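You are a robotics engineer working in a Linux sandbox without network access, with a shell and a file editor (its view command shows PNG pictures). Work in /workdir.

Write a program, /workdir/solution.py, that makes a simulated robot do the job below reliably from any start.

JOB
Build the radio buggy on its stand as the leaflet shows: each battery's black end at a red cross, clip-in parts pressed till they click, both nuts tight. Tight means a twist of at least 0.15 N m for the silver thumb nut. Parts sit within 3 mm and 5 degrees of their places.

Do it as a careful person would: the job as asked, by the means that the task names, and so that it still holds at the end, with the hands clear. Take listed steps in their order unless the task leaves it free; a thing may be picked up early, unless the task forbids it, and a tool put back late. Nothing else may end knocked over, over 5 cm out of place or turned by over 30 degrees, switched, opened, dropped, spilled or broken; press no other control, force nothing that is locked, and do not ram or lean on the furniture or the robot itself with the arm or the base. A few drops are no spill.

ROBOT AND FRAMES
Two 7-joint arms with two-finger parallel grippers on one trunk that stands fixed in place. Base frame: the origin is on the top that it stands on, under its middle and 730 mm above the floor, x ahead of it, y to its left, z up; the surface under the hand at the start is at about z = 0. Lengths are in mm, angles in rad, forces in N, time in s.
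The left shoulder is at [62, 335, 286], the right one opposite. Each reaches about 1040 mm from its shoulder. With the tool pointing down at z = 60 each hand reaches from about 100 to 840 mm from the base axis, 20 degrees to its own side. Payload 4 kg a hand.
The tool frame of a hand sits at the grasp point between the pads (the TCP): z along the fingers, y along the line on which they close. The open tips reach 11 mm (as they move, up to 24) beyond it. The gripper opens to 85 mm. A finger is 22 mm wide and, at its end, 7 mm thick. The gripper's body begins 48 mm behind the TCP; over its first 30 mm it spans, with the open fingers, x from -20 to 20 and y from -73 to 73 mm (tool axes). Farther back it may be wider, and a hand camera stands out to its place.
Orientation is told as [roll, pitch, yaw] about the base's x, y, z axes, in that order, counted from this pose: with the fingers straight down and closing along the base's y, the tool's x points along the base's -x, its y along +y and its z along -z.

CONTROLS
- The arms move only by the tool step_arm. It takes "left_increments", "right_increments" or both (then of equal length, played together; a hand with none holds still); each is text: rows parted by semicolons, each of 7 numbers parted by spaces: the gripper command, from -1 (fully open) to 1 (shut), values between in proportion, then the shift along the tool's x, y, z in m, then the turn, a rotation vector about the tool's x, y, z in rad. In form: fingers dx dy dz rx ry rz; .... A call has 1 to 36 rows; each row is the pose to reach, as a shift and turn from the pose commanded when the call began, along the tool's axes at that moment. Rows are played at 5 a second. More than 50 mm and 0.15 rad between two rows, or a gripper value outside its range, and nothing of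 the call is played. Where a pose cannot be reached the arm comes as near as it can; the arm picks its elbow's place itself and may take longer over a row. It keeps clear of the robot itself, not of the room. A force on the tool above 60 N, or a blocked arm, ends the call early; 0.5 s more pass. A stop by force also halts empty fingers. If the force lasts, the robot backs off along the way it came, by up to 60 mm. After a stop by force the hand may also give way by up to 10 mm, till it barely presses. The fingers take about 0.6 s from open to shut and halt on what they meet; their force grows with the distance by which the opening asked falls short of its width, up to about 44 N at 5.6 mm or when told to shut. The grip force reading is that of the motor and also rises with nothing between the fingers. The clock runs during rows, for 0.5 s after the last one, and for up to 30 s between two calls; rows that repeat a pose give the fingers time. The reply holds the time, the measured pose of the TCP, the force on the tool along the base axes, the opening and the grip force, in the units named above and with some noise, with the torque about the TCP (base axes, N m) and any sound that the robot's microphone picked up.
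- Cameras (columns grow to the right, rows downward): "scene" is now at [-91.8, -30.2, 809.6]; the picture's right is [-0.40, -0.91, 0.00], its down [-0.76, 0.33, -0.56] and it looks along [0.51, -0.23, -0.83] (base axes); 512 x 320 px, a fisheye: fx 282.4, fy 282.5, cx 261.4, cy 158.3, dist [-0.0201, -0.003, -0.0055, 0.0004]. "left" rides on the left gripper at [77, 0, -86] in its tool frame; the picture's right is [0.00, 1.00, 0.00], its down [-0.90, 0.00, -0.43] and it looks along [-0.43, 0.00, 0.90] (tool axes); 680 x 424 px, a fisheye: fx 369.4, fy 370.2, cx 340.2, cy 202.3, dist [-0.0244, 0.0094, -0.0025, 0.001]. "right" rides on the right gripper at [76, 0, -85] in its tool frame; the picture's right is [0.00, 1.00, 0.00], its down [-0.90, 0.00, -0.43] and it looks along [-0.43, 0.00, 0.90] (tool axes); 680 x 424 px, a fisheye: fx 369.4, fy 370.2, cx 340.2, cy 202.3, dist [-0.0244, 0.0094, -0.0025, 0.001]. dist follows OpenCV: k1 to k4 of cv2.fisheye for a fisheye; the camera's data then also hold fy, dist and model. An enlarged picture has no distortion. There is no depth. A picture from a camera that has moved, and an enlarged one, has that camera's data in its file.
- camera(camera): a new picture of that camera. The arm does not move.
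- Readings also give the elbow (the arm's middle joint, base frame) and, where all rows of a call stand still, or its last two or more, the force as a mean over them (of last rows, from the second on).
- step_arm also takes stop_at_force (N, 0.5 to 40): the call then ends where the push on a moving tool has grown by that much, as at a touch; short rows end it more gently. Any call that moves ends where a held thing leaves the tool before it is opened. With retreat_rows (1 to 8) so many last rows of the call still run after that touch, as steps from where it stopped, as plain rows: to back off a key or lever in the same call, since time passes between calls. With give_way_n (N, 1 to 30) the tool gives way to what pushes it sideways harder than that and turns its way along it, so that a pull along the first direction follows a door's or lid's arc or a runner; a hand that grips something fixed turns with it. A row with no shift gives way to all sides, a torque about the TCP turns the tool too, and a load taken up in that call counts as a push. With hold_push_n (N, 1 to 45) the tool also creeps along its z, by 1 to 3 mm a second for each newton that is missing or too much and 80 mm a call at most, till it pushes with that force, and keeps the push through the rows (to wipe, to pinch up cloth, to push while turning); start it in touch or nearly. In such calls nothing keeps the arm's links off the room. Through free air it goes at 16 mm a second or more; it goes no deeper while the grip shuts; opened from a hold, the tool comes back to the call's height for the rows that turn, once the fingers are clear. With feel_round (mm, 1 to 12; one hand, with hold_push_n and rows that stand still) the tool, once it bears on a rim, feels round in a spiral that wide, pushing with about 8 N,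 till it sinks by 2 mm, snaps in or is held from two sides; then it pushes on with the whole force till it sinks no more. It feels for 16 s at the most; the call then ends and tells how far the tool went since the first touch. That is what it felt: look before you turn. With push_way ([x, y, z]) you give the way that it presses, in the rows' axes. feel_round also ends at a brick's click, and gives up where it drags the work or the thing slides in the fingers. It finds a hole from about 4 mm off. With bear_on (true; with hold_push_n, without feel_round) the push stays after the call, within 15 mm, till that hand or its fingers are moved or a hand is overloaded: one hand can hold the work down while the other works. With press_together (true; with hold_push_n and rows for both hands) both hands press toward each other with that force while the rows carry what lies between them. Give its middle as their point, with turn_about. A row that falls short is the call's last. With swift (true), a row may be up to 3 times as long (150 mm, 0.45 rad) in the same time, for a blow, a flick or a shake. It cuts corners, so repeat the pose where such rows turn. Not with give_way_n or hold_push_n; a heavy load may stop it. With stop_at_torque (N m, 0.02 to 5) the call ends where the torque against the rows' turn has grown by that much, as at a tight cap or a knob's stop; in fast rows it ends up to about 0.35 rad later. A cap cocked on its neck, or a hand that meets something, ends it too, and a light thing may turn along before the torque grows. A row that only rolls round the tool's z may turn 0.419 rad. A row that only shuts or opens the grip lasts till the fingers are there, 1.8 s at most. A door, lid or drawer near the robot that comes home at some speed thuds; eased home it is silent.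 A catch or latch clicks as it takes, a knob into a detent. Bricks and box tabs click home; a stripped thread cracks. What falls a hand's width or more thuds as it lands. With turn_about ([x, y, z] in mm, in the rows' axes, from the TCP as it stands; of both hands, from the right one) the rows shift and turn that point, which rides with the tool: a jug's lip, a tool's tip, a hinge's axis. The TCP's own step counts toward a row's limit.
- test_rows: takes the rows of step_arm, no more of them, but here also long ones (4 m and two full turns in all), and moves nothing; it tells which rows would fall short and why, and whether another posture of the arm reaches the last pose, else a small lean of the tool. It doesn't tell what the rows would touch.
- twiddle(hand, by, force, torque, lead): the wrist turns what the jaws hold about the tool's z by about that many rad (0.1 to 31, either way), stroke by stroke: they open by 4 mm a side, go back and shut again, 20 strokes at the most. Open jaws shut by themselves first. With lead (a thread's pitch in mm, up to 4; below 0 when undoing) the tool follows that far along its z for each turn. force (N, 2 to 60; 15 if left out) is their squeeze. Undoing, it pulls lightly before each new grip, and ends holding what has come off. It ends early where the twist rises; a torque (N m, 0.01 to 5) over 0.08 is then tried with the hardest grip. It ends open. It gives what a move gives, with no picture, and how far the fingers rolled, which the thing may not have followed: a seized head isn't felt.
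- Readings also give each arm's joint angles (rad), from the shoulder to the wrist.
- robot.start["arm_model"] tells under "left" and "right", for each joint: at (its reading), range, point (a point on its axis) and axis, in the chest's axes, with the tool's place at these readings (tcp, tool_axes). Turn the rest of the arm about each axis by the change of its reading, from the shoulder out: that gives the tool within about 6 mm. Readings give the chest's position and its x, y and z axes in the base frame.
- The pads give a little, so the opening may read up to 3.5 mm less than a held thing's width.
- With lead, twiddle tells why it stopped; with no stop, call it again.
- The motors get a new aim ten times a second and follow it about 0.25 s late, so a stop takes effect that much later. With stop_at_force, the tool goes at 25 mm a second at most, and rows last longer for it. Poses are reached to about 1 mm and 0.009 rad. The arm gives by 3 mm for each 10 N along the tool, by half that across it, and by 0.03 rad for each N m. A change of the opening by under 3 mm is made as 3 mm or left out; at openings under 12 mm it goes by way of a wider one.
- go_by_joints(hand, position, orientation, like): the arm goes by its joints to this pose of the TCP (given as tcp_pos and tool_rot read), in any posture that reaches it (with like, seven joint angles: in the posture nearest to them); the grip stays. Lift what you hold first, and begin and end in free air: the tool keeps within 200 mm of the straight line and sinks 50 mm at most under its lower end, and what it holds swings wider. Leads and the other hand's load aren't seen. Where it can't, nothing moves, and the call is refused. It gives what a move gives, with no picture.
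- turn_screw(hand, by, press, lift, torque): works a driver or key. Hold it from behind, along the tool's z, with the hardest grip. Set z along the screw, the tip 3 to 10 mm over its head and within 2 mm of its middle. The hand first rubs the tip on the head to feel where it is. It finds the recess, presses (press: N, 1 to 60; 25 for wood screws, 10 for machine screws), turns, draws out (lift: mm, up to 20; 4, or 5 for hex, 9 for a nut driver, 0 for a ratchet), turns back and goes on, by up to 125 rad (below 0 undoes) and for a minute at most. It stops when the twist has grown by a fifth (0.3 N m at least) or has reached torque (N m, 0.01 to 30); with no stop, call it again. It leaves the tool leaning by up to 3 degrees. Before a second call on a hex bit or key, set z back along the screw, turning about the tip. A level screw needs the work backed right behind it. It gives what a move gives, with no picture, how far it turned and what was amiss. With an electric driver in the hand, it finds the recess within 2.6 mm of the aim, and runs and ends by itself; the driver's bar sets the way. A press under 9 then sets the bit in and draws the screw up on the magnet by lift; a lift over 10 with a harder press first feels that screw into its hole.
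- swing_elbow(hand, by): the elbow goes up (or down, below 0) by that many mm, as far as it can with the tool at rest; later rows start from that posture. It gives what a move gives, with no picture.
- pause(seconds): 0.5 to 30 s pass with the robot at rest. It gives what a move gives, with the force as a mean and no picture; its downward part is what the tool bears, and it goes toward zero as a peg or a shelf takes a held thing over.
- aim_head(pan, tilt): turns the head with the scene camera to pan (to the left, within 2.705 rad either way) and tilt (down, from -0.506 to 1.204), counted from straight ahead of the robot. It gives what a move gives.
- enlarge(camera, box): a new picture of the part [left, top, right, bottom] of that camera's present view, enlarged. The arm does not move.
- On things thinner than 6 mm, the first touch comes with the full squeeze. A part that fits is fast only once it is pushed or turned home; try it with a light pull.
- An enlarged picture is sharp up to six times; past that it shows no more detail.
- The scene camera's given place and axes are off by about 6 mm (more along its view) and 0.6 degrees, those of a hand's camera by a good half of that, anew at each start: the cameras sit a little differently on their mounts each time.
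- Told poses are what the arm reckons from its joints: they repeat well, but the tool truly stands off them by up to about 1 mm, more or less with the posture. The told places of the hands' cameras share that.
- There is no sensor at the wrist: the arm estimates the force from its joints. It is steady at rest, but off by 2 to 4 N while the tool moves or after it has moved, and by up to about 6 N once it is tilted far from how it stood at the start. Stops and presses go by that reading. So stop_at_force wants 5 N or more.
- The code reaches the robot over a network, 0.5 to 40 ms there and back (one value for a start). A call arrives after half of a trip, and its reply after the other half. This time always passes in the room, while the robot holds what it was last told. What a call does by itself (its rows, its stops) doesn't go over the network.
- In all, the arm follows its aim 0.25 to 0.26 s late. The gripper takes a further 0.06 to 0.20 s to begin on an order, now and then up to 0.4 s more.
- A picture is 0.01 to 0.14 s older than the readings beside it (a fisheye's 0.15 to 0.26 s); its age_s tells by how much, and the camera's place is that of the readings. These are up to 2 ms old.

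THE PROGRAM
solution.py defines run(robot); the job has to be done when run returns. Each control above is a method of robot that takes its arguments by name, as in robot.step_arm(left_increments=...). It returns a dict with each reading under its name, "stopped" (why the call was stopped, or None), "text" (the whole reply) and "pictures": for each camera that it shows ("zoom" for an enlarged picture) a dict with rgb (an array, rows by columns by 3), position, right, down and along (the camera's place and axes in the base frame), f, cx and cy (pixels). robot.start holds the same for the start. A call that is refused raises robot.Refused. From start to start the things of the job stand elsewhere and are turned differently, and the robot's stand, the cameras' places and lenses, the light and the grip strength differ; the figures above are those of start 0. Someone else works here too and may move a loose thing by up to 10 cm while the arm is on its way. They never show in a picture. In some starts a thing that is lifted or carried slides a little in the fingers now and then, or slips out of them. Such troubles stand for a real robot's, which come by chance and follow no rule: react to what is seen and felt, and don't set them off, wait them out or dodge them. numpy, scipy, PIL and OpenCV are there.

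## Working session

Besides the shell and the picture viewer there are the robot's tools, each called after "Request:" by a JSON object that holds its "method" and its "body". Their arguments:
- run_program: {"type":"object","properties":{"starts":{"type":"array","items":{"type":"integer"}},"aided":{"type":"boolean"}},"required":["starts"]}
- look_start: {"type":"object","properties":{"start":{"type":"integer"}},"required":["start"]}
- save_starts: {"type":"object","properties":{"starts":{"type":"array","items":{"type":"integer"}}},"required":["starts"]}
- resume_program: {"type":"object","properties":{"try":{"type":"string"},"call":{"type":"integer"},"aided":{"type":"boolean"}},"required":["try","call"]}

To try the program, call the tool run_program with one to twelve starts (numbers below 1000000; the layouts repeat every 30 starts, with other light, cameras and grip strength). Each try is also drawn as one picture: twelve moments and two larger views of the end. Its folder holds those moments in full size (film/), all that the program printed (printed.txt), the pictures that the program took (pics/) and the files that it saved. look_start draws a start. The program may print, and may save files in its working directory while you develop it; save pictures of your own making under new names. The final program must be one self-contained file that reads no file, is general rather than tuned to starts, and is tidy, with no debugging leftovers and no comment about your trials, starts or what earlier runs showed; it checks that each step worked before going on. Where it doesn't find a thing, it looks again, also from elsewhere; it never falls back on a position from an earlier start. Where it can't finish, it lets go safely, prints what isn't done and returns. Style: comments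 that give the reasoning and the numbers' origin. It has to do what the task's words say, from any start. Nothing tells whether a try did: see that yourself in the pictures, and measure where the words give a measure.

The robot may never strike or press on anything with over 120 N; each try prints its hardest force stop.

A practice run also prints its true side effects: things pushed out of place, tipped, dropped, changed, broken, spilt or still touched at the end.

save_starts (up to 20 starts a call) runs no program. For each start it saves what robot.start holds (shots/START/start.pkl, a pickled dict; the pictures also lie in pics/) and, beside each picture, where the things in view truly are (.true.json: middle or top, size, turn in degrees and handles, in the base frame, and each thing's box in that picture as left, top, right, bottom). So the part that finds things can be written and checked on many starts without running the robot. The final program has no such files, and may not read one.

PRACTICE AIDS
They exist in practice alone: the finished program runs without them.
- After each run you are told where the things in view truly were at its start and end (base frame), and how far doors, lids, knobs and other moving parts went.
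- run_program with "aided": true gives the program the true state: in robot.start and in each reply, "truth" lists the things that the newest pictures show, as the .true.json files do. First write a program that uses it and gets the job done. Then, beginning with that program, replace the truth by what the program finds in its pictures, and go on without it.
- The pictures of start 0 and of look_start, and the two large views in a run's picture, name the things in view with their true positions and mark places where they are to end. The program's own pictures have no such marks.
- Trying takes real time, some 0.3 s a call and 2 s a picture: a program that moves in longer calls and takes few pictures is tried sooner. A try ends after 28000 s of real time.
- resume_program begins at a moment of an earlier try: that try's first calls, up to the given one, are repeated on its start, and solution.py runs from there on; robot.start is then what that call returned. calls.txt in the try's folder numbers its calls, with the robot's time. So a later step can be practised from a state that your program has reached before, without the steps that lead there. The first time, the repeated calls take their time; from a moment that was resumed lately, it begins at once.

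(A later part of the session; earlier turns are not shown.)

View /workdir/view/a.png

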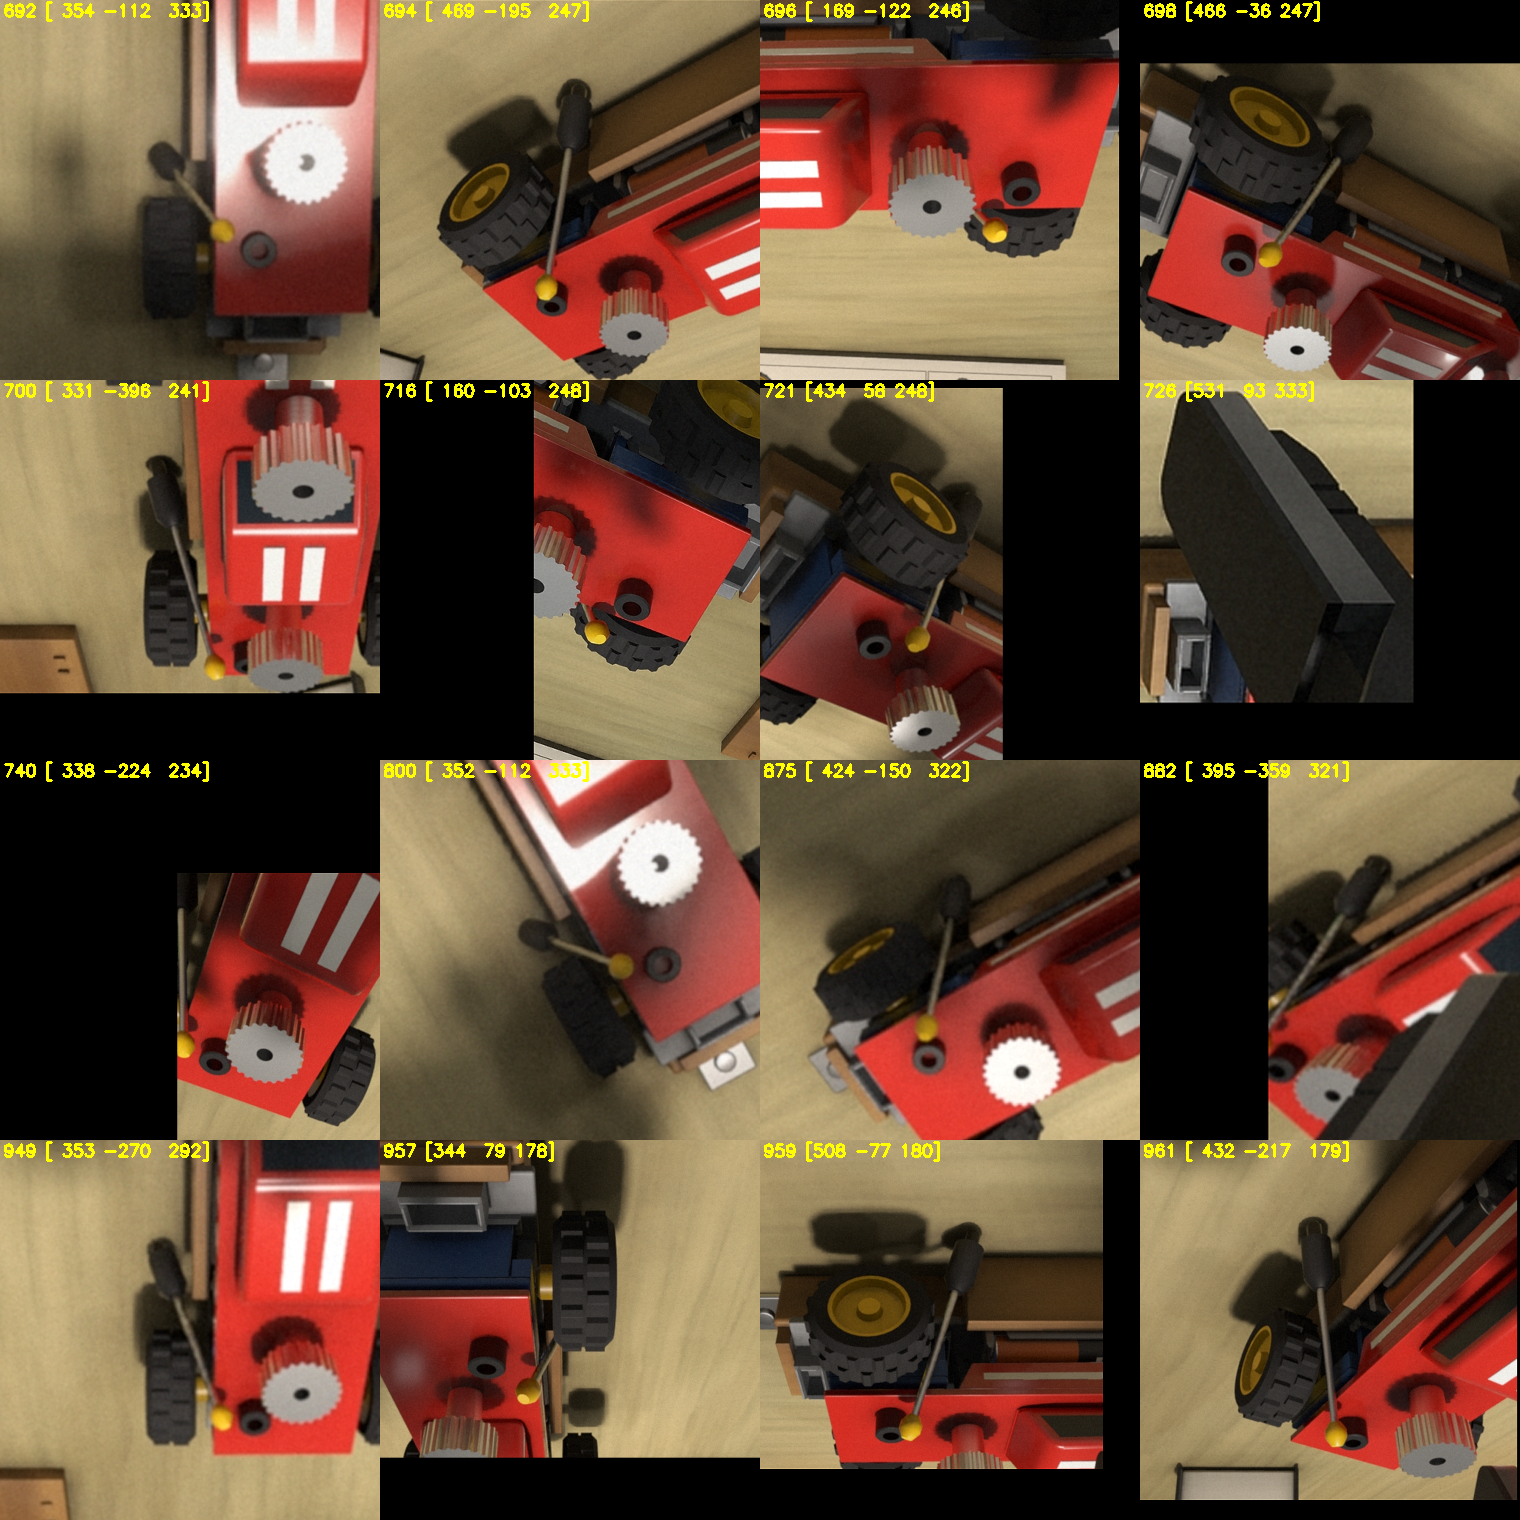

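```bash
cd /workdir && cat tools/main_dev.py; cat tools/mk.sh; cat tools/meas.py | head -60; sed -n '/^class Kind/,$p' src/b_models.py
```

```text
def run(robot):
    log(str([(k, resource.getrlimit(getattr(resource, k))) for k in ("RLIMIT_AS", "RLIMIT_CPU", "RLIMIT_DATA", "RLIMIT_FSIZE")])) if DBG else None
    try:
        if STATE is None:
            b = Builder(Counting(robot)); DEV.room = b.room
            b.prepare()
            note('parts', len(b.room.parts))
            checkpoint(b, '0')
        else:
            b = restore(robot, STATE)
        for _ in range(COUNT):
            if b.steps:
                b.do_next(); checkpoint(b, str(15 - len(b.steps)))
        if COUNT and not b.steps: b.lookout.park(); print('built', b.doubts)
    except Exception:
        log(traceback.format_exc()); print(traceback.format_exc()[-150:])
#!/bin/bash
# mk.sh [dev main file [state.pkl]]: library + dev helpers + main -> solution.py ; no argument: the final program
cd /workdir
if [ -n "$1" ]; then
  cat src/[a-y]_*.py tools/dev.py tools/truth.py > solution.py
  if [ -n "$2" ]; then python3 -c "
import sys,zlib,base64,pickle
d=open('$2','rb').read(); print('STATE = pickle.loads(zlib.decompress(base64.b64decode(%r)))'%base64.b64encode(d)); print('resume at call',pickle.loads(zlib.decompress(d))['calls'],file=sys.stderr)" >> solution.py; else echo "STATE = None" >> solution.py; fi
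  echo "COUNT = ${COUNT:-15}" >> solution.py; cat "$1" >> solution.py
else cat src/*.py | grep -v -E '^\s*note\(|#DEV$' > solution.py; grep -n -E 'note\(|DEV|DBG' solution.py; fi
python3 -m py_compile solution.py && rm -rf __pycache__
import sys, json, glob, pickle
import numpy as np, cv2
np.set_printoptions(suppress=True, precision=2, linewidth=200)
exec(''.join(open(f).read() for f in sorted(glob.glob('/workdir/src/[a-y]_*.py')))); import time
def load(f, mount=None):
    p=json.load(open(f[:-4]+'.json')); p['rgb']=cv2.imread(f)[...,::-1].copy()
    v=View(p,mount); v.name=f; v.meta=p; return v
def overlay(view, things, gain=1.0, s=1, others=()):
    im=np.clip(255*(view.rgb[...,::-1]/255.*gain)**0.75,0,255).astype('uint8')
    im=cv2.resize(im,None,fx=s,fy=s,interpolation=cv2.INTER_CUBIC)
    for t in things:
        e=Edges(view,t,[o for o in [*things,*others] if o is not t],1,count=1500)
        if not e.count: continue
        m,w=e.match(np.zeros(e.count),0.3)
        for p,ww in zip(e.pixels,w):
            x,y=np.round((p+0.5)*s-0.5).astype(int)
            if 0<=y<im.shape[0] and 0<=x<im.shape[1]: im[y,x]=(0,255,0) if ww>0.5 else (255,0,255)
    return im
def sheet(ims, cols, out='/workdir/view/a.png', sc=1):
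    ims=[cv2.resize(i,None,fx=sc,fy=sc,interpolation=cv2.INTER_AREA) if sc!=1 else i for i in ims]
    h=max(i.shape[0] for i in ims); w=max(i.shape[1] for i in ims)
    M=np.zeros((h*((len(ims)+cols-1)//cols),w*cols,3),'uint8')
    for k,i in enumerate(ims): M[(k//cols)*h:(k//cols)*h+i.shape[0],(k%cols)*w:(k%cols)*w+i.shape[1]]=i
    cv2.imwrite(out,M)
def bundle(items, mounts=(), reaches=(3,1.5,1,0.6,0.6), psig=1.0, vsig=0.0, lens=0.01, verbose=True):
    """items: list of dict(build, params, pose, views, doubt); fits params, poses, mounts (+ per view shift)"""
    for it in items: it.setdefault('p0',dict(it['params'])); it.setdefault('pose0',it['pose'].copy())
    views=list({id(v):v for it in items for v in it['views']}.values())
    for v in views: v.told0=getattr(v,'told0',v.told.copy())
    for rnd,reach in enumerate(reaches):
        n=7*len(mounts)+3*len(views); idx=[]
        for it in items: idx.append(n); n+=6+len(it['params'])
        sig=np.ones(n); pull=np.zeros(n); terms=[]
        for k,m in enumerate(mounts):
            sig[7*k:7*k+7]=[5,5,8,.01,.01,.01,lens]; pull[7*k:7*k+7]=-np.r_[m.offset[:3,3],rotvec(m.offset),m.lens-1]
        for k,v in enumerate(views):
            o=7*len(mounts)+3*k; sig[o:o+3]=max(vsig,1e-3); pull[o:o+3]=v.told0[:3,3]-v.told[:3,3]
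        for it,i in zip(items,idx):
            P=it['params']; solid=Solid(it['build'](**P)); th=Thing(solid,it['pose']); it['thing']=th
            dV=[np.vstack([c for c,_ in it['build'](**{**P,k:P[k]+1e-3})])-solid.corners for k in P]
            sig[i:i+6]=it['doubt']; pull[i:i+6]=np.r_[it['pose0'][:3,3]-th.pose[:3,3],rotvec(it['pose0']@inv(th.pose))]
            sig[i+6:i+6+len(P)]=psig if reach<=1.6 else 1e-3; pull[i+6:i+6+len(P)]=[it['p0'][k]-P[k] for k in P]
            for v in it['views']:
                e=Edges(v,th,it.get('others',[]),reach,count=1200)
                if e.count<10: continue
                J=np.zeros((e.count,n)); J[:,i:i+6]=e.pose_slopes(th.pose[:3,3])
                for k,m in enumerate(mounts):
                    if v.mount is m: J[:,7*k:7*k+7]=e.mount_slopes(v)
                o=7*len(mounts)+3*views.index(v); J[:,o:o+3]=-e.slope
                a=solid.ends[e.edge]
                for k,d in enumerate(dV):
                    dx=(d[a[:,0]]*(1-e.share[:,None])+d[a[:,1]]*e.share[:,None])@th.pose[:3,:3].T/1e-3
                    J[:,i+6+k]=(dx*e.slope).sum(1)
                terms.append((e,J))
        st=solve_edges(terms,np.diag(sig**-2.)/10,pull,reach)
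        for k,m in enumerate(mounts):
            d=st[7*k:7*k+7]; m.offset=m.offset@shift(d[:3])@turn(d[3:6]); m.lens*=1+d[6]
        for k,v in enumerate(views):
            o=7*len(mounts)+3*k; v.told[:3,3]+=st[o:o+3]
        for it,i in zip(items,idx):
class Kind:
    """A sort of part: its shape, how it can be held, how it can lie, and the turns that leave it the same.

    downs: the part's directions that can point down when it lies on the table, the usual one first.
    least_support: the share of its edges that a picture has to show before it is believed.
    family: a kind that it may be taken for from afar.
    flip: a turn that leaves it looking the same, but upside down for its clip.
    """

    def __init__(self, name, pieces, holds, downs, half_turn=None, round_about=None, least_support=0.55, family=None,
                 flip=None):
        self.name, self.solid, self.holds, self.round_about = name, Solid(pieces), holds, round_about
        self.least_support, self.family, self.flip = least_support, family or self, flip
        self.twins = [np.eye(4)] if round_about is None else [turn(round_about * a) for a in STEPS]
        if half_turn is not None:
            self.twins += [turn(half_turn * np.pi) @ twin for twin in self.twins]
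        self.rests = [self.resting(unit(down)) for down in downs]
        self.lyings = [pose for rest in self.rests for pose in self.turned(rest)]
        if flip is not None:
            self.rests += [rest @ flip for rest in self.rests if rest[2, :3] @ (rest @ flip)[2, :3] < 0]

    def resting(self, down):
        """The pose on the table, with the middle over the origin."""
        pose = (swing(down, -Z) if down[2] < 0.99 else turn(X * np.pi)) @ shift(-self.solid.middle)
        return shift(-Z * carry(pose, self.solid.corners)[:, 2].min()) @ pose

    def turned(self, rest):
        """A resting pose turned round the vertical in steps, until it looks the same again."""
        twins = rest[:3, :3] @ np.array(self.twins)[:, :3, :3]
        poses = [turn(Z * yaw) @ rest for yaw in STEPS]
        new = itertools.takewhile(lambda pose: np.abs(twins - pose[:3, :3]).max((1, 2)).min() > 0.05, poses[1:])
        return [rest, *new]


class Part(Thing):
    """A loose part. support: how well the last picture's edges bore out its pose, from 0 to 1."""

    def __init__(self, kind, pose):
        super().__init__(kind.solid, pose)
        self.kind, self.support = kind, 0.0

    def rests_like(self, rest):
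        return any((self.pose @ twin)[2, :3] @ rest[2, :3] > 0.95 for twin in self.kind.twins)

    def overlaps(self, other):
        """Whether the two take up so much of the same room that they cannot both be there."""
        return any((a.clearance(carry(b.pose, b.solid.skin(4))) < 1.5).mean() > 0.25
                   for a, b in ((self, other), (other, self)))

    def pose_like(self, goal):
        """Of the poses that leave the part as it is, the one turned most like the goal."""
        pose = min((self.pose @ twin for twin in self.kind.twins), key=lambda pose: apart(pose, goal)[1])
        axis = self.kind.round_about
        return pose if axis is None else pose @ turn(axis * (rotvec(inv(pose) @ goal) @ axis))


MOTOR = Kind('motor', motor_pieces(), [Hold(1, (-12.6, 21.4), 65), Hold(0, (-7.75, 7.75), 150), Hold(2, (-10, 10), 50)],
             [-X, -Z, -Y], flip=turn(Y * np.pi))
# A squeezed tyre takes the whole axle out of shape. Across the tread that does no harm; across its width it would.
AXLE_HOLDS = [Hold(0, (-23.5, 23.5), 80, squash=15.5)]
REAR_AXLE = Kind('rear axle', axle_pieces() + [lathe(1, [(9, 12.1), (15, 12.1)], 'white', sides=20)], AXLE_HOLDS,
                 [-Z, Y, -Y], round_about=Y)
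FRONT_AXLE = Kind('front axle', axle_pieces(), AXLE_HOLDS, [-Z, Y], half_turn=Z, round_about=Y, family=REAR_AXLE)
COVER = Kind('gearbox cover', cap_pieces(23, 29, 'blue'), [Hold(0, (-23, 23), 200), Hold(1, (-27, 27), 150)],
             [-Z, X, Z, Y, (0, 18.2, -6.9)], half_turn=Z)
CLAMP = Kind('axle clamp', cap_pieces(14, 23, 'green'), [Hold(0, (-14, 14), 180), Hold(1, (-27, 27), 60)],
             [-Z, X, Z, (0, 18.2, -6.9)], half_turn=Z)
BATTERY = Kind('battery', [lathe(0, [(-25, 6.3), (-24.3, 7)], 'steel'), lathe(0, [(23.3, 7), (24, 6.3)], 'steel'),
                           lathe(0, [(-24.3, 7), (9, 7)], 'orange'), lathe(0, [(9, 7), (23.3, 7)], 'black'),
                           lathe(0, [(24, 2.5), (25.2, 2.5)], 'steel', sides=12)],
               [Hold(1, (-7, 7), 60, bite=2.5), Hold(0, (-25, 25.2), 17, firm=False)], [-Z, -X], round_about=X)
BUMPER = Kind('bumper', [prism(2, [(-9, -31), (9.2, -31), (16, -23.5), (19, 0), (16, 23.5), (9.2, 31), (-9, 31)],
                               (0, 14), 'black'),
                         *(lathe(2, [(-0.1, 3.3), (14.1, 3.3)], 'hole', (0, s * 14), 16) for s in BOTH)],
              [Hold(1, (-31, 31), 90), Hold(2, (0, 14), 200), Hold(0, (-9, 19), 50)], [-Z, -X, Y],
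              flip=shift(14 * Z) @ turn(X * np.pi))
RECEIVER = Kind('receiver', [box((-12, 12), (-18, 18), (0, 17), 'purple'),
                             box((-8, 8), (-14, 14), (17, 17.2), 'white')],
                [Hold(1, (-18, 18), 180), Hold(0, (-12, 12), 180), Hold(2, (0, 17), 180)], [-Z, X, Y, Z], half_turn=Z)
BODY = Kind('body', body_pieces(), [Hold(1, (-28, 28), 180)], [-Z, Z, Y, -Y])
# The nut's fluted sides mirror the table, so only edges tell it from a shadow.
# It is held by its top alone, as the cabin leaves the fingers no room further down.
NUT = Kind('thumb nut', [lathe(2, [(0, 6.5), (16, 6.5)], 'mirror'), lathe(2, [(16, 12.6), (27.8, 12.6)], 'mirror'),
                         lathe(2, [(27.8, 12.6), (28, 12.6)], 'silver'),
                         lathe(2, [(-0.1, 2.7), (28.1, 2.7)], 'hole', sides=16)],
           [Hold(1, (-12.6, 12.6), 28, (21, 28))], [-Z, X, Z, (16, 0, -6.3)], round_about=Z, least_support=0.72)
WING = Kind('wing', [box((-4, 4), (-10, 10), (0, 56), 'black'), box((-15.5, 15.5), (-42, 42), (56, 59.7), 'white'),
                     *(box((-16.5, 16.5), (s * 42, s * 44.2), (50.5, 66), 'black') for s in BOTH)],
            [Hold(1, (-10, 10), 100, (0, 50)), Hold(0, (-4, 4), 200, (0, 50)), Hold(1, (42, 44.2), 90, firm=False)],
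            [(50.5, 0, -12.5), X, Z], half_turn=Z)
AERIAL = Kind('aerial', [lathe(2, [(0, 1.5), (1, 2.2), (8, 2.2)], 'black', sides=12),
                         lathe(2, [(8, 5.9), (24, 5.9), (30, 2.5)], 'black', sides=16),
                         lathe(2, [(30, 1.45), (85, 1.45)], 'steel', sides=12),
                         lathe(2, [(82.5, 1.6), (84.5, 4), (88.5, 4), (91, 1.9)], 'yellow', sides=16)],
              [Hold(1, (-5.9, 5.9), 40)], [-Z, (76, 0, 1.9)], round_about=Z)
```

```bash
cd /workdir && cat src/c_vision.py; cat tools/main_fault.py; ls tools
```

```text
# ---------------------------------------------------------------- fitting models to pictures

class View:
    """An enlarged picture (so a plain pinhole one) with the pose of its camera."""

    def __init__(self, picture, mount=None):
        self.rgb = picture['rgb']
        right, along = unit(picture['right']), unit(picture['along'])
        right = unit(right - along * (right @ along))
        self.told = frame(right, np.cross(along, right), along, picture['position'])
        self.f = picture['f']
        # Pixel centres are at whole numbers here, at halves in the camera's data.
        self.centre = np.array([picture['cx'], picture['cy']]) - 0.5
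        self.mount = Mount() if mount is None else mount
        self.size = np.array(self.rgb.shape[1::-1])
        self.cover = []     # parts of the robot that stand in the picture
        # In logarithms, light level and colour cast drop out of every difference.
        self.log = np.log(cv2.GaussianBlur(self.rgb.astype(np.float32), (0, 0), 0.9) + 6)

    @property
    def pose(self):
        return self.told @ self.mount.offset

    def pixels(self, points):
        local = carry(inv(self.pose), points)
        return self.centre + self.f * local[..., :2] / np.maximum(local[..., 2:], 1)

    def rays(self, pixels):
        """Rays through pixels, of unit depth."""
        flat = (np.asarray(pixels, float) - self.centre) / self.f
        return np.concatenate([flat, np.ones_like(flat[..., :1])], -1) @ self.pose[:3, :3].T

    def sees(self, pixels, border=0):
        return ((pixels >= border) & (pixels <= self.size - 1 - border)).all(-1)

    def cast(self, things, pixels):
        """Depth and paint of the nearest of the things at each pixel; the table where there is none."""
        rays, origin = self.rays(pixels), self.pose[:3, 3]
        depth, paint = np.full(len(rays), np.inf), np.full(len(rays), PAINTS.index('table'))
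        for thing in things:
            off = np.linalg.norm(np.cross(unit(rays), thing.middle - origin), axis=1)
            near = np.flatnonzero(off < thing.solid.radius)
            if len(near):
                reach, its_paint = thing.cast(origin, rays[near])
                closer = reach < depth[near]
                depth[near[closer]], paint[near[closer]] = reach[closer], its_paint[closer]
        return depth, paint


class Mount:
    """How a camera truly sits relative to its told pose, and the gains that take out its colour cast."""

    def __init__(self):
        self.offset, self.gains = np.eye(4), np.ones(3)


def sample(image, pixels):
    pixels = pixels.astype(np.float32)
    return cv2.remap(image, pixels[..., 0], pixels[..., 1], cv2.INTER_LINEAR, borderMode=cv2.BORDER_REPLICATE)


def stress_hue(steps):
    """Log colour steps with the change of hue stressed: shadows and shading change only brightness."""
    grey = steps.mean(-1, keepdims=True)
    return (grey + 2.5 * (steps - grey)) / np.sqrt(3)


class Edges:
    """Points on the visible edges of a thing, each with the picture's edges that lie near it.

    Offsets are in mm at the point's distance, along the edge's normal in the picture.
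    """

    def __init__(self, view, thing, others, reach, count=400):
        solid, eye = thing.solid, view.pose[:3, 3]
        ends = solid.corners[solid.ends]
        facing = np.einsum('esk,ek->es', solid.sides, carry(inv(thing.pose), eye) - ends[:, 0]) > 0
        drawn = (facing[:, 0] != facing[:, 1]) | (facing.all(1) & solid.creased)
        at = view.pixels(carry(thing.pose, ends))
        drawn &= ((at.max(1) > 0) & (at.min(1) < view.size)).all(1)
        drawn = np.flatnonzero(drawn)
        self.count = 0
        if not len(drawn):
            return
        length = np.linalg.norm(ends[drawn, 1] - ends[drawn, 0], axis=1).sum()
        edge, share = solid.along_edges(drawn, max(0.5, length / (2 * count)))
        direction = unit(ends[edge, 1] - ends[edge, 0]) @ thing.pose[:3, :3].T
        points = carry(thing.pose, ends[edge, 0] + share[:, None] * (ends[edge, 1] - ends[edge, 0]))
        pixels = view.pixels(points)
        tangent = view.pixels(points + direction) - pixels
        depth = (points - eye) @ view.pose[:3, 2]
        scale = view.f / np.maximum(depth, 1)
        keep = np.flatnonzero(view.sees(pixels, 4) & (depth > 20) & (np.linalg.norm(tangent, axis=1) > 0.25 * scale))
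        scene = [thing, *(other for other in others if other is not thing), *view.cover]
        keep = keep[view.cast(scene, pixels[keep])[0] > depth[keep] - 0.4]
        self.count = len(keep)
        if not self.count:
            return
        self.points = points[keep]
        self.pixels, tangent, scale = pixels[keep], unit(tangent[keep]), scale[keep, None]
        self.normal = tangent[:, ::-1] * (1, -1)
        # How the offset changes when the point moves, and when all faces of the thing move outwards.
        flat = (self.pixels - view.centre) / view.f
        self.slope = np.c_[self.normal, -(self.normal * flat).sum(1)] @ view.pose[:3, :3].T
        a, b = solid.sides[edge[keep]].transpose(1, 0, 2) @ thing.pose[:3, :3].T
        self.growth_slope = (self.slope * (a + b)).sum(1) / np.maximum(1 + (a * b).sum(1), 0.5)
        before, after = (view.cast(scene, self.pixels + side * 0.25 * scale * self.normal)[1] for side in (-1, 1))
        self.paints = np.c_[before, after]
        self._find_steps(view, tangent, scale, reach)

    def _find_steps(self, view, tangent, scale, reach):
        half = int(np.clip(reach * np.median(scale), 3, 60)) + 2
        across = np.arange(-half, half + 1)[None, :, None] * self.normal[:, None]
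        profile = np.mean([sample(view.log, self.pixels[:, None] + across + t * tangent[:, None])
                           for t in (-3, -1.5, 0, 1.5, 3)], axis=0)
        steps = stress_hue(profile[:, 2:] - profile[:, :-2])
        strength = np.linalg.norm(steps, axis=2)
        # Between two paints the step must go the way that their colours lead one to expect.
        before, after = self.paints.T
        expected = stress_hue(LOG_COLOURS[after] - LOG_COLOURS[before])
        self.telling = (np.linalg.norm(expected, axis=1) > 0.35) & ~SHINY[before] & ~SHINY[after]
        agreeing = np.einsum('nsk,nk->ns', steps, unit(expected)).clip(0)
        strength = np.where(self.telling[:, None], agreeing ** 2 / (strength + 1e-6) + 0.1 * strength, strength)
        left, here, right = strength[:, :-2], strength[:, 1:-1], strength[:, 2:]
        peaks = np.where((here > left) & (here >= right), here, 0)
        best = np.argsort(-peaks, axis=1)[:, :8]
        left, here, right, peaks = (np.take_along_axis(a, best, 1) for a in (left, here, right, peaks))
        fine = (0.5 * (left - right) / np.minimum(left - 2 * here + right, -1e-6)).clip(-0.5, 0.5)
        self.offsets = (best - (half - 2) + fine) / scale
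        # Grain and wood texture make steps of up to about 0.03; real edges 0.1 and more.
        self.trust = peaks ** 2 / (peaks ** 2 + 0.06 ** 2) * (0.5 + 0.5 * peaks / (peaks.max(1, keepdims=True) + 1e-6))
        self.trust *= np.where(before != after, 1, 0.6)[:, None]
        self.pixel_size = 1 / scale[:, 0]

    def match(self, predicted, blur):
        """Each point's likely offset and the weight it deserves, if it lies near the predicted offset."""
        blur = np.maximum(blur, 0.7 * self.pixel_size)[:, None]
        odds = self.trust * np.exp(-0.5 * ((self.offsets - predicted[:, None]) / blur) ** 2)
        total = odds.sum(1)
        return (odds * self.offsets).sum(1) / (total + 1e-9), total / (total + 0.15)

    def slopes(self, origin):
        """How the offsets change with three shifts, three turns about the origin, and growth."""
        return np.c_[self.slope, np.cross(self.points - origin, self.slope), self.growth_slope]

    def support(self):
        """The share of the points between two paints that have a clear edge of the picture on them."""
        blur = np.maximum(0.4, 1.2 * self.pixel_size)[:, None]
        found = (self.trust * np.exp(-0.5 * (self.offsets / blur) ** 2)).max(1).clip(0, 0.6) / 0.6
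        weight = np.where(self.paints[:, 0] != self.paints[:, 1], 1, 0.25)
        return found @ weight / weight.sum()


def solve_edges(terms, stiffness, pull, reach):
    """The step in the unknowns that best lays the models' edges on the pictures' edges.

    terms: (Edges, slopes of their offsets by the unknowns). The prior, a stiffness matrix, draws the
    step towards pull. Matching starts as wide as the reach and narrows, so that no single wrong edge decides.
    """
    step = np.zeros(len(pull))
    for blur in np.geomspace(reach / 2, min(0.2, reach / 2), 10):
        normal, side = stiffness.copy(), stiffness @ pull
        for edges, slopes in terms:
            offsets, weights = edges.match(slopes @ step, blur)
            # Errors along one edge go together, so a view counts like some 40 points of 0.15 mm each.
            weights = weights * min(1, 40 / edges.count) / 0.15 ** 2
            normal += slopes.T @ (slopes * weights[:, None])
            side += slopes.T @ (weights * offsets)
        step = np.linalg.solve(normal, side)
    return step


def fit(views, thing, others, doubt, reaches=(3, 1.2, 0.6), axes=None):
    """Refines the thing's pose; returns how well the pictures' edges support it, from 0 to 1.

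    doubt: how far its middle may be off and how far it may be turned, along the given axes (the base's by default).
    others: what else may be in sight.
    """
    centred = shift(thing.solid.middle)
    start = thing.pose @ centred
    basis = np.eye(7)
    if axes is not None:
        basis[:6, :6] = np.kron(np.eye(2), axes[:3, :3])
    # Model errors and blur make a thing look some 0.2 mm stouter or slimmer; that must not be taken for its distance.
    stiffness = basis @ np.diag(np.r_[doubt, 0.2] ** -2) @ basis.T
    for reach in (*reaches, None):
        found = [Edges(view, thing, others, reach or 1) for view in views]
        found = [edges for edges in found if edges.count > 10]
        if not found:
            return 0.0
        if reach is None:
            return float(np.mean([edges.support() for edges in found]))
        pose = thing.pose @ centred
        pull = np.r_[start[:3, 3] - pose[:3, 3], rotvec(start @ inv(pose)), 0]
        terms = [(edges, edges.slopes(pose[:3, 3])) for edges in found]
        thing.pose = nudged(pose, solve_edges(terms, stiffness, pull, reach)[:6]) @ inv(centred)


def solve_mount(shots, guess):
    """A hand camera's offset and the level chassis' pose, from pairs of told camera pose and chassis as seen."""
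    def poses(v):
        return shift(v[:3]) @ turn(v[3:6]), nudged(guess, np.r_[v[6:9], 0, 0, v[9]])

    def misfit(v):
        offset, chassis = poses(v)
        errors = [inv(chassis) @ told @ offset @ seen for told, seen in shots]
        # The arm's own reckoning is good to about 0.5 mm and a fitted tilt to 0.005 rad.
        # The cameras sit some 4 mm and 0.006 rad off.
        return np.r_[np.concatenate([np.r_[e[:3, 3] / 0.5, rotvec(e) / 0.005] for e in errors]),
                     v[:3] / 4, v[3:6] / 0.006, v[6:8] / 10, (chassis[2, 3] - DECK) / 0.5]

    return poses(least_squares(misfit, np.zeros(10), x_scale='jac').x)

class Faulty(Builder):
    drops = {}
    def put_in(self, plan, step):
        k = 15 - len(self.steps)
        if self.drops.get(k):
            self.drops[k] -= 1
            dice = np.random.default_rng(int(abs(self.room.chassis.pose[0, 3]) * 1000) + DEV.calls)
            goal = plan.goal
            for _ in range(8):
                off = self.room.chassis.pose[:3, :3] @ (dice.uniform(-45, 45), dice.uniform(-30, 30), 0)
                plan.goal = nudged(goal, np.r_[off, 0, 0, dice.uniform(-0.5, 0.5)])
                h = step.entry + 22 - step.let_go
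                while h < 120 and self.room.chassis.clearance(carry(shift(h * Z) @ plan.goal, plan.part.solid.skin(4))).min() < 12: h += 5
                try: self.carry_over(plan, h + 10); break
                except Trouble: pass
            hand = plan.hand
            note('DROP', step.kind.name, (hand.pose @ inv(plan.grip))[:3, 3])
            hand.set_gap(max(hand.gap, plan.hold.width) + 14); self.session.call('pause', seconds=1)
            hand.slide(shift(30 * Z) @ hand.pose); hand.set_gap(0)
            self.check_held(plan)
        return Builder.put_in(self, plan, step)

def run(robot):
    try:
        if STATE is None:
            b = Builder(Counting(robot)); DEV.room = b.room
            b.prepare()
            note('parts', len(b.room.parts))
            checkpoint(b, '0')
        else:
            b = restore(robot, STATE)
        b.__class__ = Faulty
        dice = np.random.default_rng(int(abs(b.room.chassis.pose[0, 3]) * 1000))
        b.drops = DROPS(dice); log('DROPS %s' % b.drops)
        for _ in range(COUNT):
            if b.steps:
                try: b.do_next()
                except (Trouble, Hopeless) as e:
                    log('TROUBLE GIVEN UP %s %s' % (b.steps[0].kind.name, e)); print('GIVEN UP', b.steps[0].kind.name)
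                    if b.steps[0].kind in (BODY, NUT) or 15 - len(b.steps) < 5: raise
                    b.recover(); b.lost = None; del b.steps[0]
                checkpoint(b, str(15 - len(b.steps)))
        if COUNT and not b.steps: b.lookout.park(); print('built', b.doubts)
    except Exception:
        log(traceback.format_exc()); print(traceback.format_exc()[-150:])
def DROPS(dice): return {int(dice.choice([2, 4, 4])): 1, 10: 1, 14: 1}
at.py
ba.py
base.py
bays.py
colours.py
dev.py
good.py
lg.sh
m2.py
m_ch.py
m_parts.py
main_aided.py
main_dev.py
main_fault.py
main_flip.py
meas.py
mk.sh
mont.py
o2.py
offline.py
ortho.py
probe.py
shown.py
sm.py
st.py
surv.py
t_all.py
t_find.py
t_grid.py
t_head.py
t_plan.py
t_stage.py
t_view.py
tab.py
truth.py
```

```bash
cd /workdir && cat tools/dev.py tools/truth.py | head -120; sed -n '/^def plan_next/,$p' src/e_room.py; grep -n "^def \|^class \|    def " src/e_room.py
```

```text
import faulthandler, resource; faulthandler.enable(open('fault.txt', 'w'))
import json, pickle, base64, zlib, time, traceback
np.set_printoptions(suppress=True, precision=2, linewidth=200)
KINDS_BY_NAME = {k.name: k for k in (MOTOR, REAR_AXLE, FRONT_AXLE, COVER, CLAMP, BATTERY, BUMPER, RECEIVER, BODY, NUT, WING, AERIAL)}
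class DEV: born = time.time(); cpu = 0; took = 0; calls = 0; notes = 0; clock = 0; robot = None; quiet = False
def keep(name, view, hand=None, **extra):
    cv2.imwrite(name + '.png', view.rgb[..., ::-1])
    T = view.told
    d = dict(position=T[:3, 3].tolist(), right=T[:3, 0].tolist(), down=T[:3, 1].tolist(), along=T[:3, 2].tolist(), f=view.f,
             cx=view.centre[0] + 0.5, cy=view.centre[1] + 0.5, mount=view.mount.offset.tolist(), **extra)
    if hand is not None: d.update(arm=hand.name, tool=hand.pose.tolist(), gap=hand.gap)
    json.dump(d, open(name + '.json', 'w'))
def odd(r):
    known = ('time_s', 'left_', 'right_', 'chest', 'head pan', 'left joints allow', 'right joints allow')
    return ' | '.join(l for l in r['text'].split('\n') if l.strip() and not l.startswith(known))
def log(text):
    with open('log.txt', 'a') as f: f.write(text + '\n')
def solid_name(s):
    for k, v in globals().items():
        if v is s: return k
        if isinstance(v, Kind) and v.solid is s: return k + '.solid'
    return [(c.astype('float32'), p) for c, p in s.pieces]
DBG = 0
def note(*items, view=None, things=(), top=None):
    items = ['%s(%d,%d,%d)%.2f' % (i.kind.name.split()[-1 if 'axle' not in i.kind.name else 0], *i.middle, i.support) if isinstance(i, Part) else i for i in items]
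    text = ' '.join('%.2f' % i if isinstance(i, (float, np.floating)) else str(i) for i in items)
    if view is not None:
        name = 'n%04d' % DEV.calls
        DEV.notes += 1
        cover = [(t.solid.pieces, t.pose) for t in view.cover]
        pickle.dump(dict(jpg=cv2.imencode(".jpg", view.rgb, [1, 97])[1], told=view.told, f=view.f, centre=view.centre, mount=view.mount.offset, cover=cover,
                         things=[(solid_name(t.solid), t.pose) for t in things], room=[(solid_name(t.solid), t.pose) for t in DEV.room.things], text=text, top=top, table=DEV.room.table), open(name + '_%d.pkl' % DEV.notes, 'wb'))
    log('%4d %6.1f  %s' % (DEV.calls, DEV.clock, text))
class Counting:
    def __init__(self, robot, start=None): self._r = robot; self.start = start or robot.start; self.Refused = robot.Refused; self.last = robot.start
    def __getattr__(self, name):
        def call(**a):
            if time.time() - DEV.born > 4500: raise RuntimeError('dev time limit')
            spent = min(30, time.process_time() - DEV.cpu)
            try: r = getattr(self._r, name)(**a)
            except self.Refused as e:
                h = a.get('hand', 'left'); log('REFUSED %s %s %s from %s %s' % (name, e, {k: np.round(v, 2) if isinstance(v, list) else str(v)[:80] for k, v in a.items()}, DEV.room.hands[0].session.reading[h + '_tcp_pos'], DEV.room.hands[0].session.reading[h + '_joint angles'])); raise
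            DEV.cpu = time.process_time(); DEV.took = r.get('time_s', DEV.clock) - DEV.clock - spent
            DEV.calls += 1; DEV.clock = r.get('time_s', DEV.clock); self.last = r
            if name != 'enlarge' and (odd(r) or r.get('stopped')): log('%4d %6.1f    <%s> %s' % (DEV.calls, DEV.clock, name, odd(r)[:400]))
            return r
        return call
def checkpoint(b, tag):
    b.session.call('pause', seconds=0.5)
    room = b.room
    state = dict(calls=DEV.calls, tag=tag, start=b.session.robot.start, hands=[(h.mount.offset, h.mount.gains, h.asked_gap, h.resting) for h in b.hands],
                 chassis=room.chassis.pose, racks=[(solid_name(t.solid), t.pose) for t in room.racks], furniture=[(solid_name(t.solid), t.pose) for t in room.furniture[1:]],
                 parts=[(p.kind.name, p.pose) for p in room.parts], table=room.table, left=len(b.steps), last=b.last_seen)
    state['start'] = {k: v for k, v in state['start'].items() if k != 'truth'}
    state['start']['pictures'] = {k: {**v, 'rgb': np.zeros_like(v['rgb'])} for k, v in state['start']['pictures'].items()}
    open('state_%s.pkl' % tag, 'wb').write(zlib.compress(pickle.dumps(state)))
    log('CHECKPOINT %s call %d cpu %.0f mem %d' % (tag, DEV.calls, time.process_time(), resource.getrusage(resource.RUSAGE_SELF).ru_maxrss / 1000))
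def unname(s): return eval(s) if isinstance(s, str) else Solid([(np.array(c, float), p) for c, p in s])
def restore(robot, state):
    b = Builder(Counting(robot, state['start'])); b.session.reading = robot.start; DEV.calls = state['calls']; room = DEV.room = b.room
    for h, (m, gains, g, r) in zip(b.hands, state['hands']): h.mount.offset, h.mount.gains, h.asked_gap, h.resting = m, gains, g, r; h.aim = h.pose
    done = len(b.steps) - state['left']
    room.chassis = Thing(Solid(CHASSIS.pieces + [p for s in b.steps[:done] for p in moved(s.place, s.kind.solid.pieces)]) if done else CHASSIS, state['chassis'])
    del b.steps[:done]
    room.racks = [Thing(unname(s), p) for s, p in state['racks']]
    room.furniture += [Thing(unname(s), p) for s, p in state['furniture']]
    room.parts = [Part(KINDS_BY_NAME[n], p) for n, p in state['parts']]
    room.table, b.last_seen = state['table'], state['last']
    return b
def truth_kind(name):
    return {'geared rear axle': REAR_AXLE, 'plain front axle': FRONT_AXLE, 'buggy body': BODY, 'toy motor': MOTOR, 'gearbox cover': COVER, 'axle clamp': CLAMP,
            'orange battery': BATTERY, 'radio receiver': RECEIVER, 'buggy bumper': BUMPER, 'silver thumb nut': NUT, 'buggy aerial': AERIAL, 'buggy wing': WING}.get(name)
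def truth_part(t):
    k = truth_kind(t['name']); yaw = np.radians(t['yaw']); R = np.eye(4)
    if k is MOTOR: yaw -= np.pi / 2; R = turn(Y * np.pi / 2)
    if k is WING: R = turn(-Y * np.radians(t['tilt']))
    return Part(k, shift(t['centre']) @ turn(Z * yaw) @ R @ shift(-k.solid.middle))
def truth_fixed(T):
    xa, ya = [t['centre'][:2] for t in T if t['name'] == 'buggy aerial'][0]; dx, yc = xa - 450, ya + 295
    out = [Thing(CHASSIS, shift(310 + dx, yc, DECK) @ turn(-Z * np.pi / 2)), Thing(BATTERY_RACK, shift(440 + dx, yc + 247.5, 0)), Thing(AERIAL_RACK, shift(450 + dx, yc - 295, 0))]
    for l in [t for t in T if t['name'] == 'buggy leaflet'][:1]:
        out.append(Thing(LEAFLET, shift(*l['centre'][:2], 0) @ turn(Z * np.radians(l['yaw'] + 90)) @ shift(-96.5, 0, 0)))
    return out, (dx, yc)
def truth_room(room, T):
    T = list({(t['name'], *t['centre']): t for t in T}.values())
    room.parts = [truth_part(t) for t in T if truth_kind(t['name'])]
    fixed, (dx, yc) = truth_fixed(T)
    room.chassis, room.racks = fixed[0], fixed[1:3]
    room.furniture += fixed[3:] + [
        Thing(Solid([box((-300, 900), (yc + 580, yc + 900), (0, 1200), 'robot')]), np.eye(4)),
        Thing(Solid([box((735 + dx, 900), (-1200, 1200), (0, 1200), 'robot')]), np.eye(4)),
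        Thing(Solid([box((670 + dx, 900), (-1200, yc - 250), (170, 270), 'robot')]), np.eye(4))]
def plan_next(room, part, goal, hand=None):
    """The next move on the part's way to its goal, or None; and whether it ends there.

    hand: one that already stands before the part.
    """
    sites = Site(room, part, part.pose), Site(room, part, goal)
    direct = plan_moves(*sites, room.hands, window=hand is not None)
    plans = direct if direct and direct[0].cost < 2 * REGRIP else [*direct, plan_stopover(*sites)]
    plan = min(filter(None, plans), key=lambda plan: plan.cost + (plan.hand is not hand), default=None)
    return plan, plan in direct


def plan_shove(room, part):
    """How to push a part aside with shut fingers: the hand, its posture over the lane, its first and last pose."""
    own, near = carry(part.pose, part.solid.skin(2)), room.skin_near(part.middle)
    fixed = np.vstack([carry(thing.pose, thing.solid.skin(2)) for thing in (room.chassis, *room.racks)])
    # How much room the wrist would have over the part if that lay a little further each way.
    ways = np.c_[-np.sin(STEPS[::2]), np.cos(STEPS[::2]), np.zeros(12)]
    wrist = part.middle + 30 * ways + 150 * Z
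    headroom = np.min([thing.clearance(wrist, 120) for thing in room.tall], axis=0).clip(0, 110)
    for lean in (0, 0.35, 0.7):
        leaning, found = turn(lean * np.cross(Z, ways[headroom.argmax()])), []
        for (yaw, way, spare), side in itertools.product(zip(STEPS[::2], ways, headroom), (0, -0.7, 0.7)):
            # The fingers go along the lane's y, from 8 mm before the part until they have moved it by 25 mm.
            lane = shift(part.middle * (1, 1, 0)) @ turn(Z * yaw) @ shift(side * part.solid.radius * X)
            met = carry(inv(lane), own)
            met = met[np.abs(met[:, 0]) < 11]
            if not len(met):
                continue
            tips = carry(lane, [(0, met[:, 1].min() - 15 + y, met[:, 2].max()) for y in np.linspace(0, 33, 5)])
            tools = [shift(tip) @ leaning @ turn(Z * yaw) @ TOOL_DOWN @ shift(-tip_reach(0) * Z) for tip in tips]
            depths = np.minimum.accumulate([free_depth(tool, fixed if k else near, [0], 1)
                                            for k, tool in enumerate(tools)])
            last = 4 if depths[4] > depths[2] - 2 else 2
            start, end = (tools[k] @ shift(depths[last] * Z) for k in (0, last))
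            # It is best pushed low down, towards where there is room, and not as before.
            jam = sum((thing.clearance(own + 8 * way + 3 * Z) < 0).mean() for thing in room.things if thing is not part)
            tried = sum(apart(start, miss)[0] < 10 for miss in room.misses)
            if depths[last] > 2 and spare > headroom.max() - 25:
                cost = 10 * jam + 2 * tried + abs(side) / 2 - min(depths[last], 10) / 5 - last / 8 - spare / 20
                found.append((cost, len(found), start, end))
        hands = sorted(room.hands, key=lambda hand: np.linalg.norm(hand.pose[:3, 3] - part.middle))
        for (_, _, start, end), hand, flip in itertools.product(sorted(found), hands, (0, np.pi)):
            first, second = start @ turn(Z * flip), end @ turn(Z * flip)
            joints, _ = room.posture(hand, [first @ shift(-45 * Z), first, second], 0)
            if joints is not None:
                return hand, joints, first, second
    raise Hopeless(f'no finger can get at the {part.kind.name}')
8:def hand_skin(gap, load):
13:class Room:
16:    def __init__(self, hands):
34:    def things(self):
39:    def tall(self):
43:    def recall_face(self, part):
51:    def level(self, point):
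58:    def touching(self, part, within):
64:    def skin_near(self, point, but=None):
71:    def screens(self, eye):
81:    def clearances(self, hand, joints, gap, load=None, low=True, floor=0):
112:    def spare(self, hand, joints, gap, load=None, low=True):
116:    def posture(self, hand, poses, gap, load=None, low=False, margin=12, like=None, care=1.0):
138:    def travel(self, hand, goal, load=None):
150:    def set_gap(self, hand, gap):
161:    def parking(self, hand):
169:    def make_way(self, hand):
176:class Router:
179:    def __init__(self, room, hand, goal, load):
188:    def clearances(self, joints):
191:    def safe(self, joints):
199:    def clear(self, a, b):
206:    def reach(self, like, pose, move):
210:    def plain_ways(self):
227:    def grown_way(self):
244:    def straightened(self, path):
248:    def find(self):
268:def free_depth(tool, points, gaps, margin, most=20, table=True):
285:class Grip:
292:    def __init__(self, solid, hold, centred, side, under):
300:    def depth(self):
306:    def share(self, depth):
310:    def risk(self, depth):
315:def grips(kind):
336:class Site:
339:    def __init__(self, room, part, pose):
345:    def leans(self, grip):
348:    def depth(self, grip, k, opening, margin):
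352:    def posture(self, hand, grip, k, tool):
359:    def stance(self, hand, grip, purpose):
379:class Plan:
382:    def __init__(self, part, hand, way, taking, leaving):
392:def plan_moves(start, goal, hands, ways=None, window=0):
414:def obstacles(room, part):
420:def free_spots(room, part):
436:def has_room(room, part, pose):
442:def plan_stopover(start, goal):
465:def plan_next(room, part, goal, hand=None):
477:def plan_shove(room, part):
```

```bash
cd /workdir && grep -l "GIVEN UP" runs/*/log.txt | while read f; do echo "$f: $(grep -h 'GIVEN UP' $f | tr '\n' ';')"; done; echo; grep -c " settle [a-z]*(" runs/0[34]*/log.txt | grep -v ":0" | tr '\n' ' '; echo; sed -n '/^class Room/,/def clearances/p' src/e_room.py; sed -n '/def look(/,/^    def /p' src/d_arm.py; sed -n '/def enlarge/,/^class /p' src/d_arm.py; ls runs/054_start304/pics | grep json | sort -n | head -40 | tr '\n' ' '
```

```text
runs/040_start3/log.txt: TROUBLE GIVEN UP battery no finger can get at the battery;TROUBLE GIVEN UP battery no finger can get at the battery;
runs/043_start41/log.txt: TROUBLE GIVEN UP axle clamp the axle clamp could not be fitted;

runs/038_start47/log.txt:16 runs/039_start47/log.txt:71 runs/040_start3/log.txt:21 runs/040_start30/log.txt:12 runs/040_start36/log.txt:8 runs/040_start5/log.txt:23 runs/041_start12/log.txt:3 runs/041_start33/log.txt:1 runs/041_start9/log.txt:1 runs/042_start15/log.txt:1 runs/042_start16/log.txt:2 runs/042_start64/log.txt:2 runs/043_start31/log.txt:11 runs/043_start41/log.txt:13 runs/043_start77/log.txt:6 runs/044_start41/log.txt:4 runs/044_start43/log.txt:8 runs/044_start46/log.txt:5 runs/044_start77/log.txt:7 runs/048_start31/log.txt:3 runs/049_start77/log.txt:2 
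class Room:
    """Everything that is known to stand about."""

    def __init__(self, hands):
        self.hands = hands
        self.chassis = None
        self.racks, self.parts = [], []
        # The only furniture known at first is the head on its pole, which leans back. Each arm stands on a foot.
        pole = [lathe(2, [(0, 54), (30, 54)], 'robot', sides=12), box((-45, 62), (-30, 30), (0, 150), 'robot'),
                prism(1, [(35, 130), (-45, 130), (-215, 640), (-140, 640)], (-28, 28), 'robot'),
                box((-600, -125), (-110, 110), (620, 1000), 'robot')]
        self.furniture = [Thing(Solid(pole), np.eye(4))]
        foot = Solid([lathe(2, [(0, 50), (240, 50)], 'robot', sides=12),
                      lathe(2, [(200, 50), (240, 70), (340, 70)], 'robot', sides=12)])
        self.feet = [Thing(foot, shift(*hand.chain.shoulder[:2], 0)) for hand in hands]
        self.table = None       # its near right and far left corners
        self.left = {}          # for each kind, the pose in which a hand has last left it
        self.misses = []        # poses of the tool in which a grip has failed
        self.dead_ends = []     # arms, each with a posture to which it has found no way

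    @property
    def things(self):
        """The low things on the table."""
        return [thing for thing in (self.chassis, *self.racks, *self.parts) if thing is not None]

    @property
    def tall(self):
        """The things that the whole arm has to keep clear of."""
        return [*self.furniture, *self.feet]

    def recall_face(self, part):
        """Where no picture tells which way up a part is, takes it to be as it was last left, or as it usually lies."""
        if part.kind.flip is not None:
            last = self.left.get(part.kind, part.kind.rests[0])
            # What is up counts more than how it is turned on the table.
            part.pose = max(part.pose, part.pose @ part.kind.flip,
                            key=lambda pose: (pose * last)[:3, :3].sum(1) @ (1, 1, 5))

    def level(self, point):
        """About the height of what a part lies on whose middle is over this point: the table, a rack or the buggy."""
        eye = np.array([*point[:2], 1000])
        rays = BALL * (12, 12, 0) - 1000 * Z
        depths = np.min([thing.cast(eye, rays)[0] for thing in (self.chassis, *self.racks)], axis=0)
        return 1000 * (1 - np.median(np.minimum(depths, 1)))

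    def touching(self, part, within):
        """The other things that come this near to the part, the nearest first."""
        skin = carry(part.pose, part.solid.skin(4))
        gaps = {thing: thing.clearance(skin, within).min() for thing in self.things if thing is not part}
        return sorted((thing for thing in gaps if gaps[thing] < within), key=gaps.get)

    def skin_near(self, point, but=None):
        """Surface points of the low things that a hand working at this point could touch."""
        near = [carry(thing.pose, thing.solid.skin(2)) for thing in self.things
                if thing is not but and np.linalg.norm(thing.middle - point) < 270 + thing.solid.radius]
        points = np.vstack([np.empty((0, 3)), *near])
        return points[np.linalg.norm(points - point, axis=1) < 270].astype(np.float32)

    def screens(self, eye):
        """What may stand between an eye and the table: the furniture and the robot."""
        things = self.tall
        for hand in self.hands:
            own = np.linalg.norm(carry(hand.pose, hand.camera[:3, 3]) - eye) < 20
            balls = hand.balls(hand.joints)[1][0][:, None] + ARM_RADII[:, None, None] * BALL
            links = [(np.vstack([balls[a], balls[b]]), 'robot') for a, b in ((0, 7), (8, 14), (14, 16))]
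            things += [Thing((jaws if own else gripper)(round(hand.gap)), hand.pose), Thing(Solid(links), np.eye(4))]
        return things

    def clearances(self, hand, joints, gap, load=None, low=True, floor=0):
    def look(self, points):
        """An enlarged picture that takes in these points, as far as the camera sees them."""
        view = self.session.enlarge(self.name, box_round(self.lens, self.pose @ self.camera, points), self.mount)
        # The camera's told pose wanders by a millimetre against the tool's, though the two are bolted together.
        view.told = self.pose @ self.told_camera
        view.cover = [Thing(jaws(round(self.gap)), self.pose)]
        return view

    def pose_to_see(self, point, bearing, tilt, distance, above=0):
    def enlarge(self, camera, box_, mount=None):
        reply = self.heard(self.robot.enlarge(camera=camera, box=[int(round(v)) for v in box_]))
        return View(reply['pictures']['zoom'], mount)


class Hand:
000_left.json 000_right.json 000_scene.json 002_zoom.json 003_zoom.json 004_zoom.json 005_zoom.json 006_zoom.json 007_zoom.json 013_zoom.json 014_zoom.json 015_zoom.json 016_zoom.json 017_zoom.json 018_zoom.json 022_zoom.json 026_zoom.json 030_zoom.json 033_zoom.json 040_zoom.json 044_zoom.json 048_zoom.json 050_zoom.json 056_zoom.json 060_zoom.json 062_zoom.json 065_zoom.json 068_zoom.json 071_zoom.json 076_zoom.json 081_zoom.json 085_zoom.json 088_zoom.json 092_zoom.json 097_zoom.json 102_zoom.json 106_zoom.json 116_zoom.json 122_zoom.json 128_zoom.json 
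```

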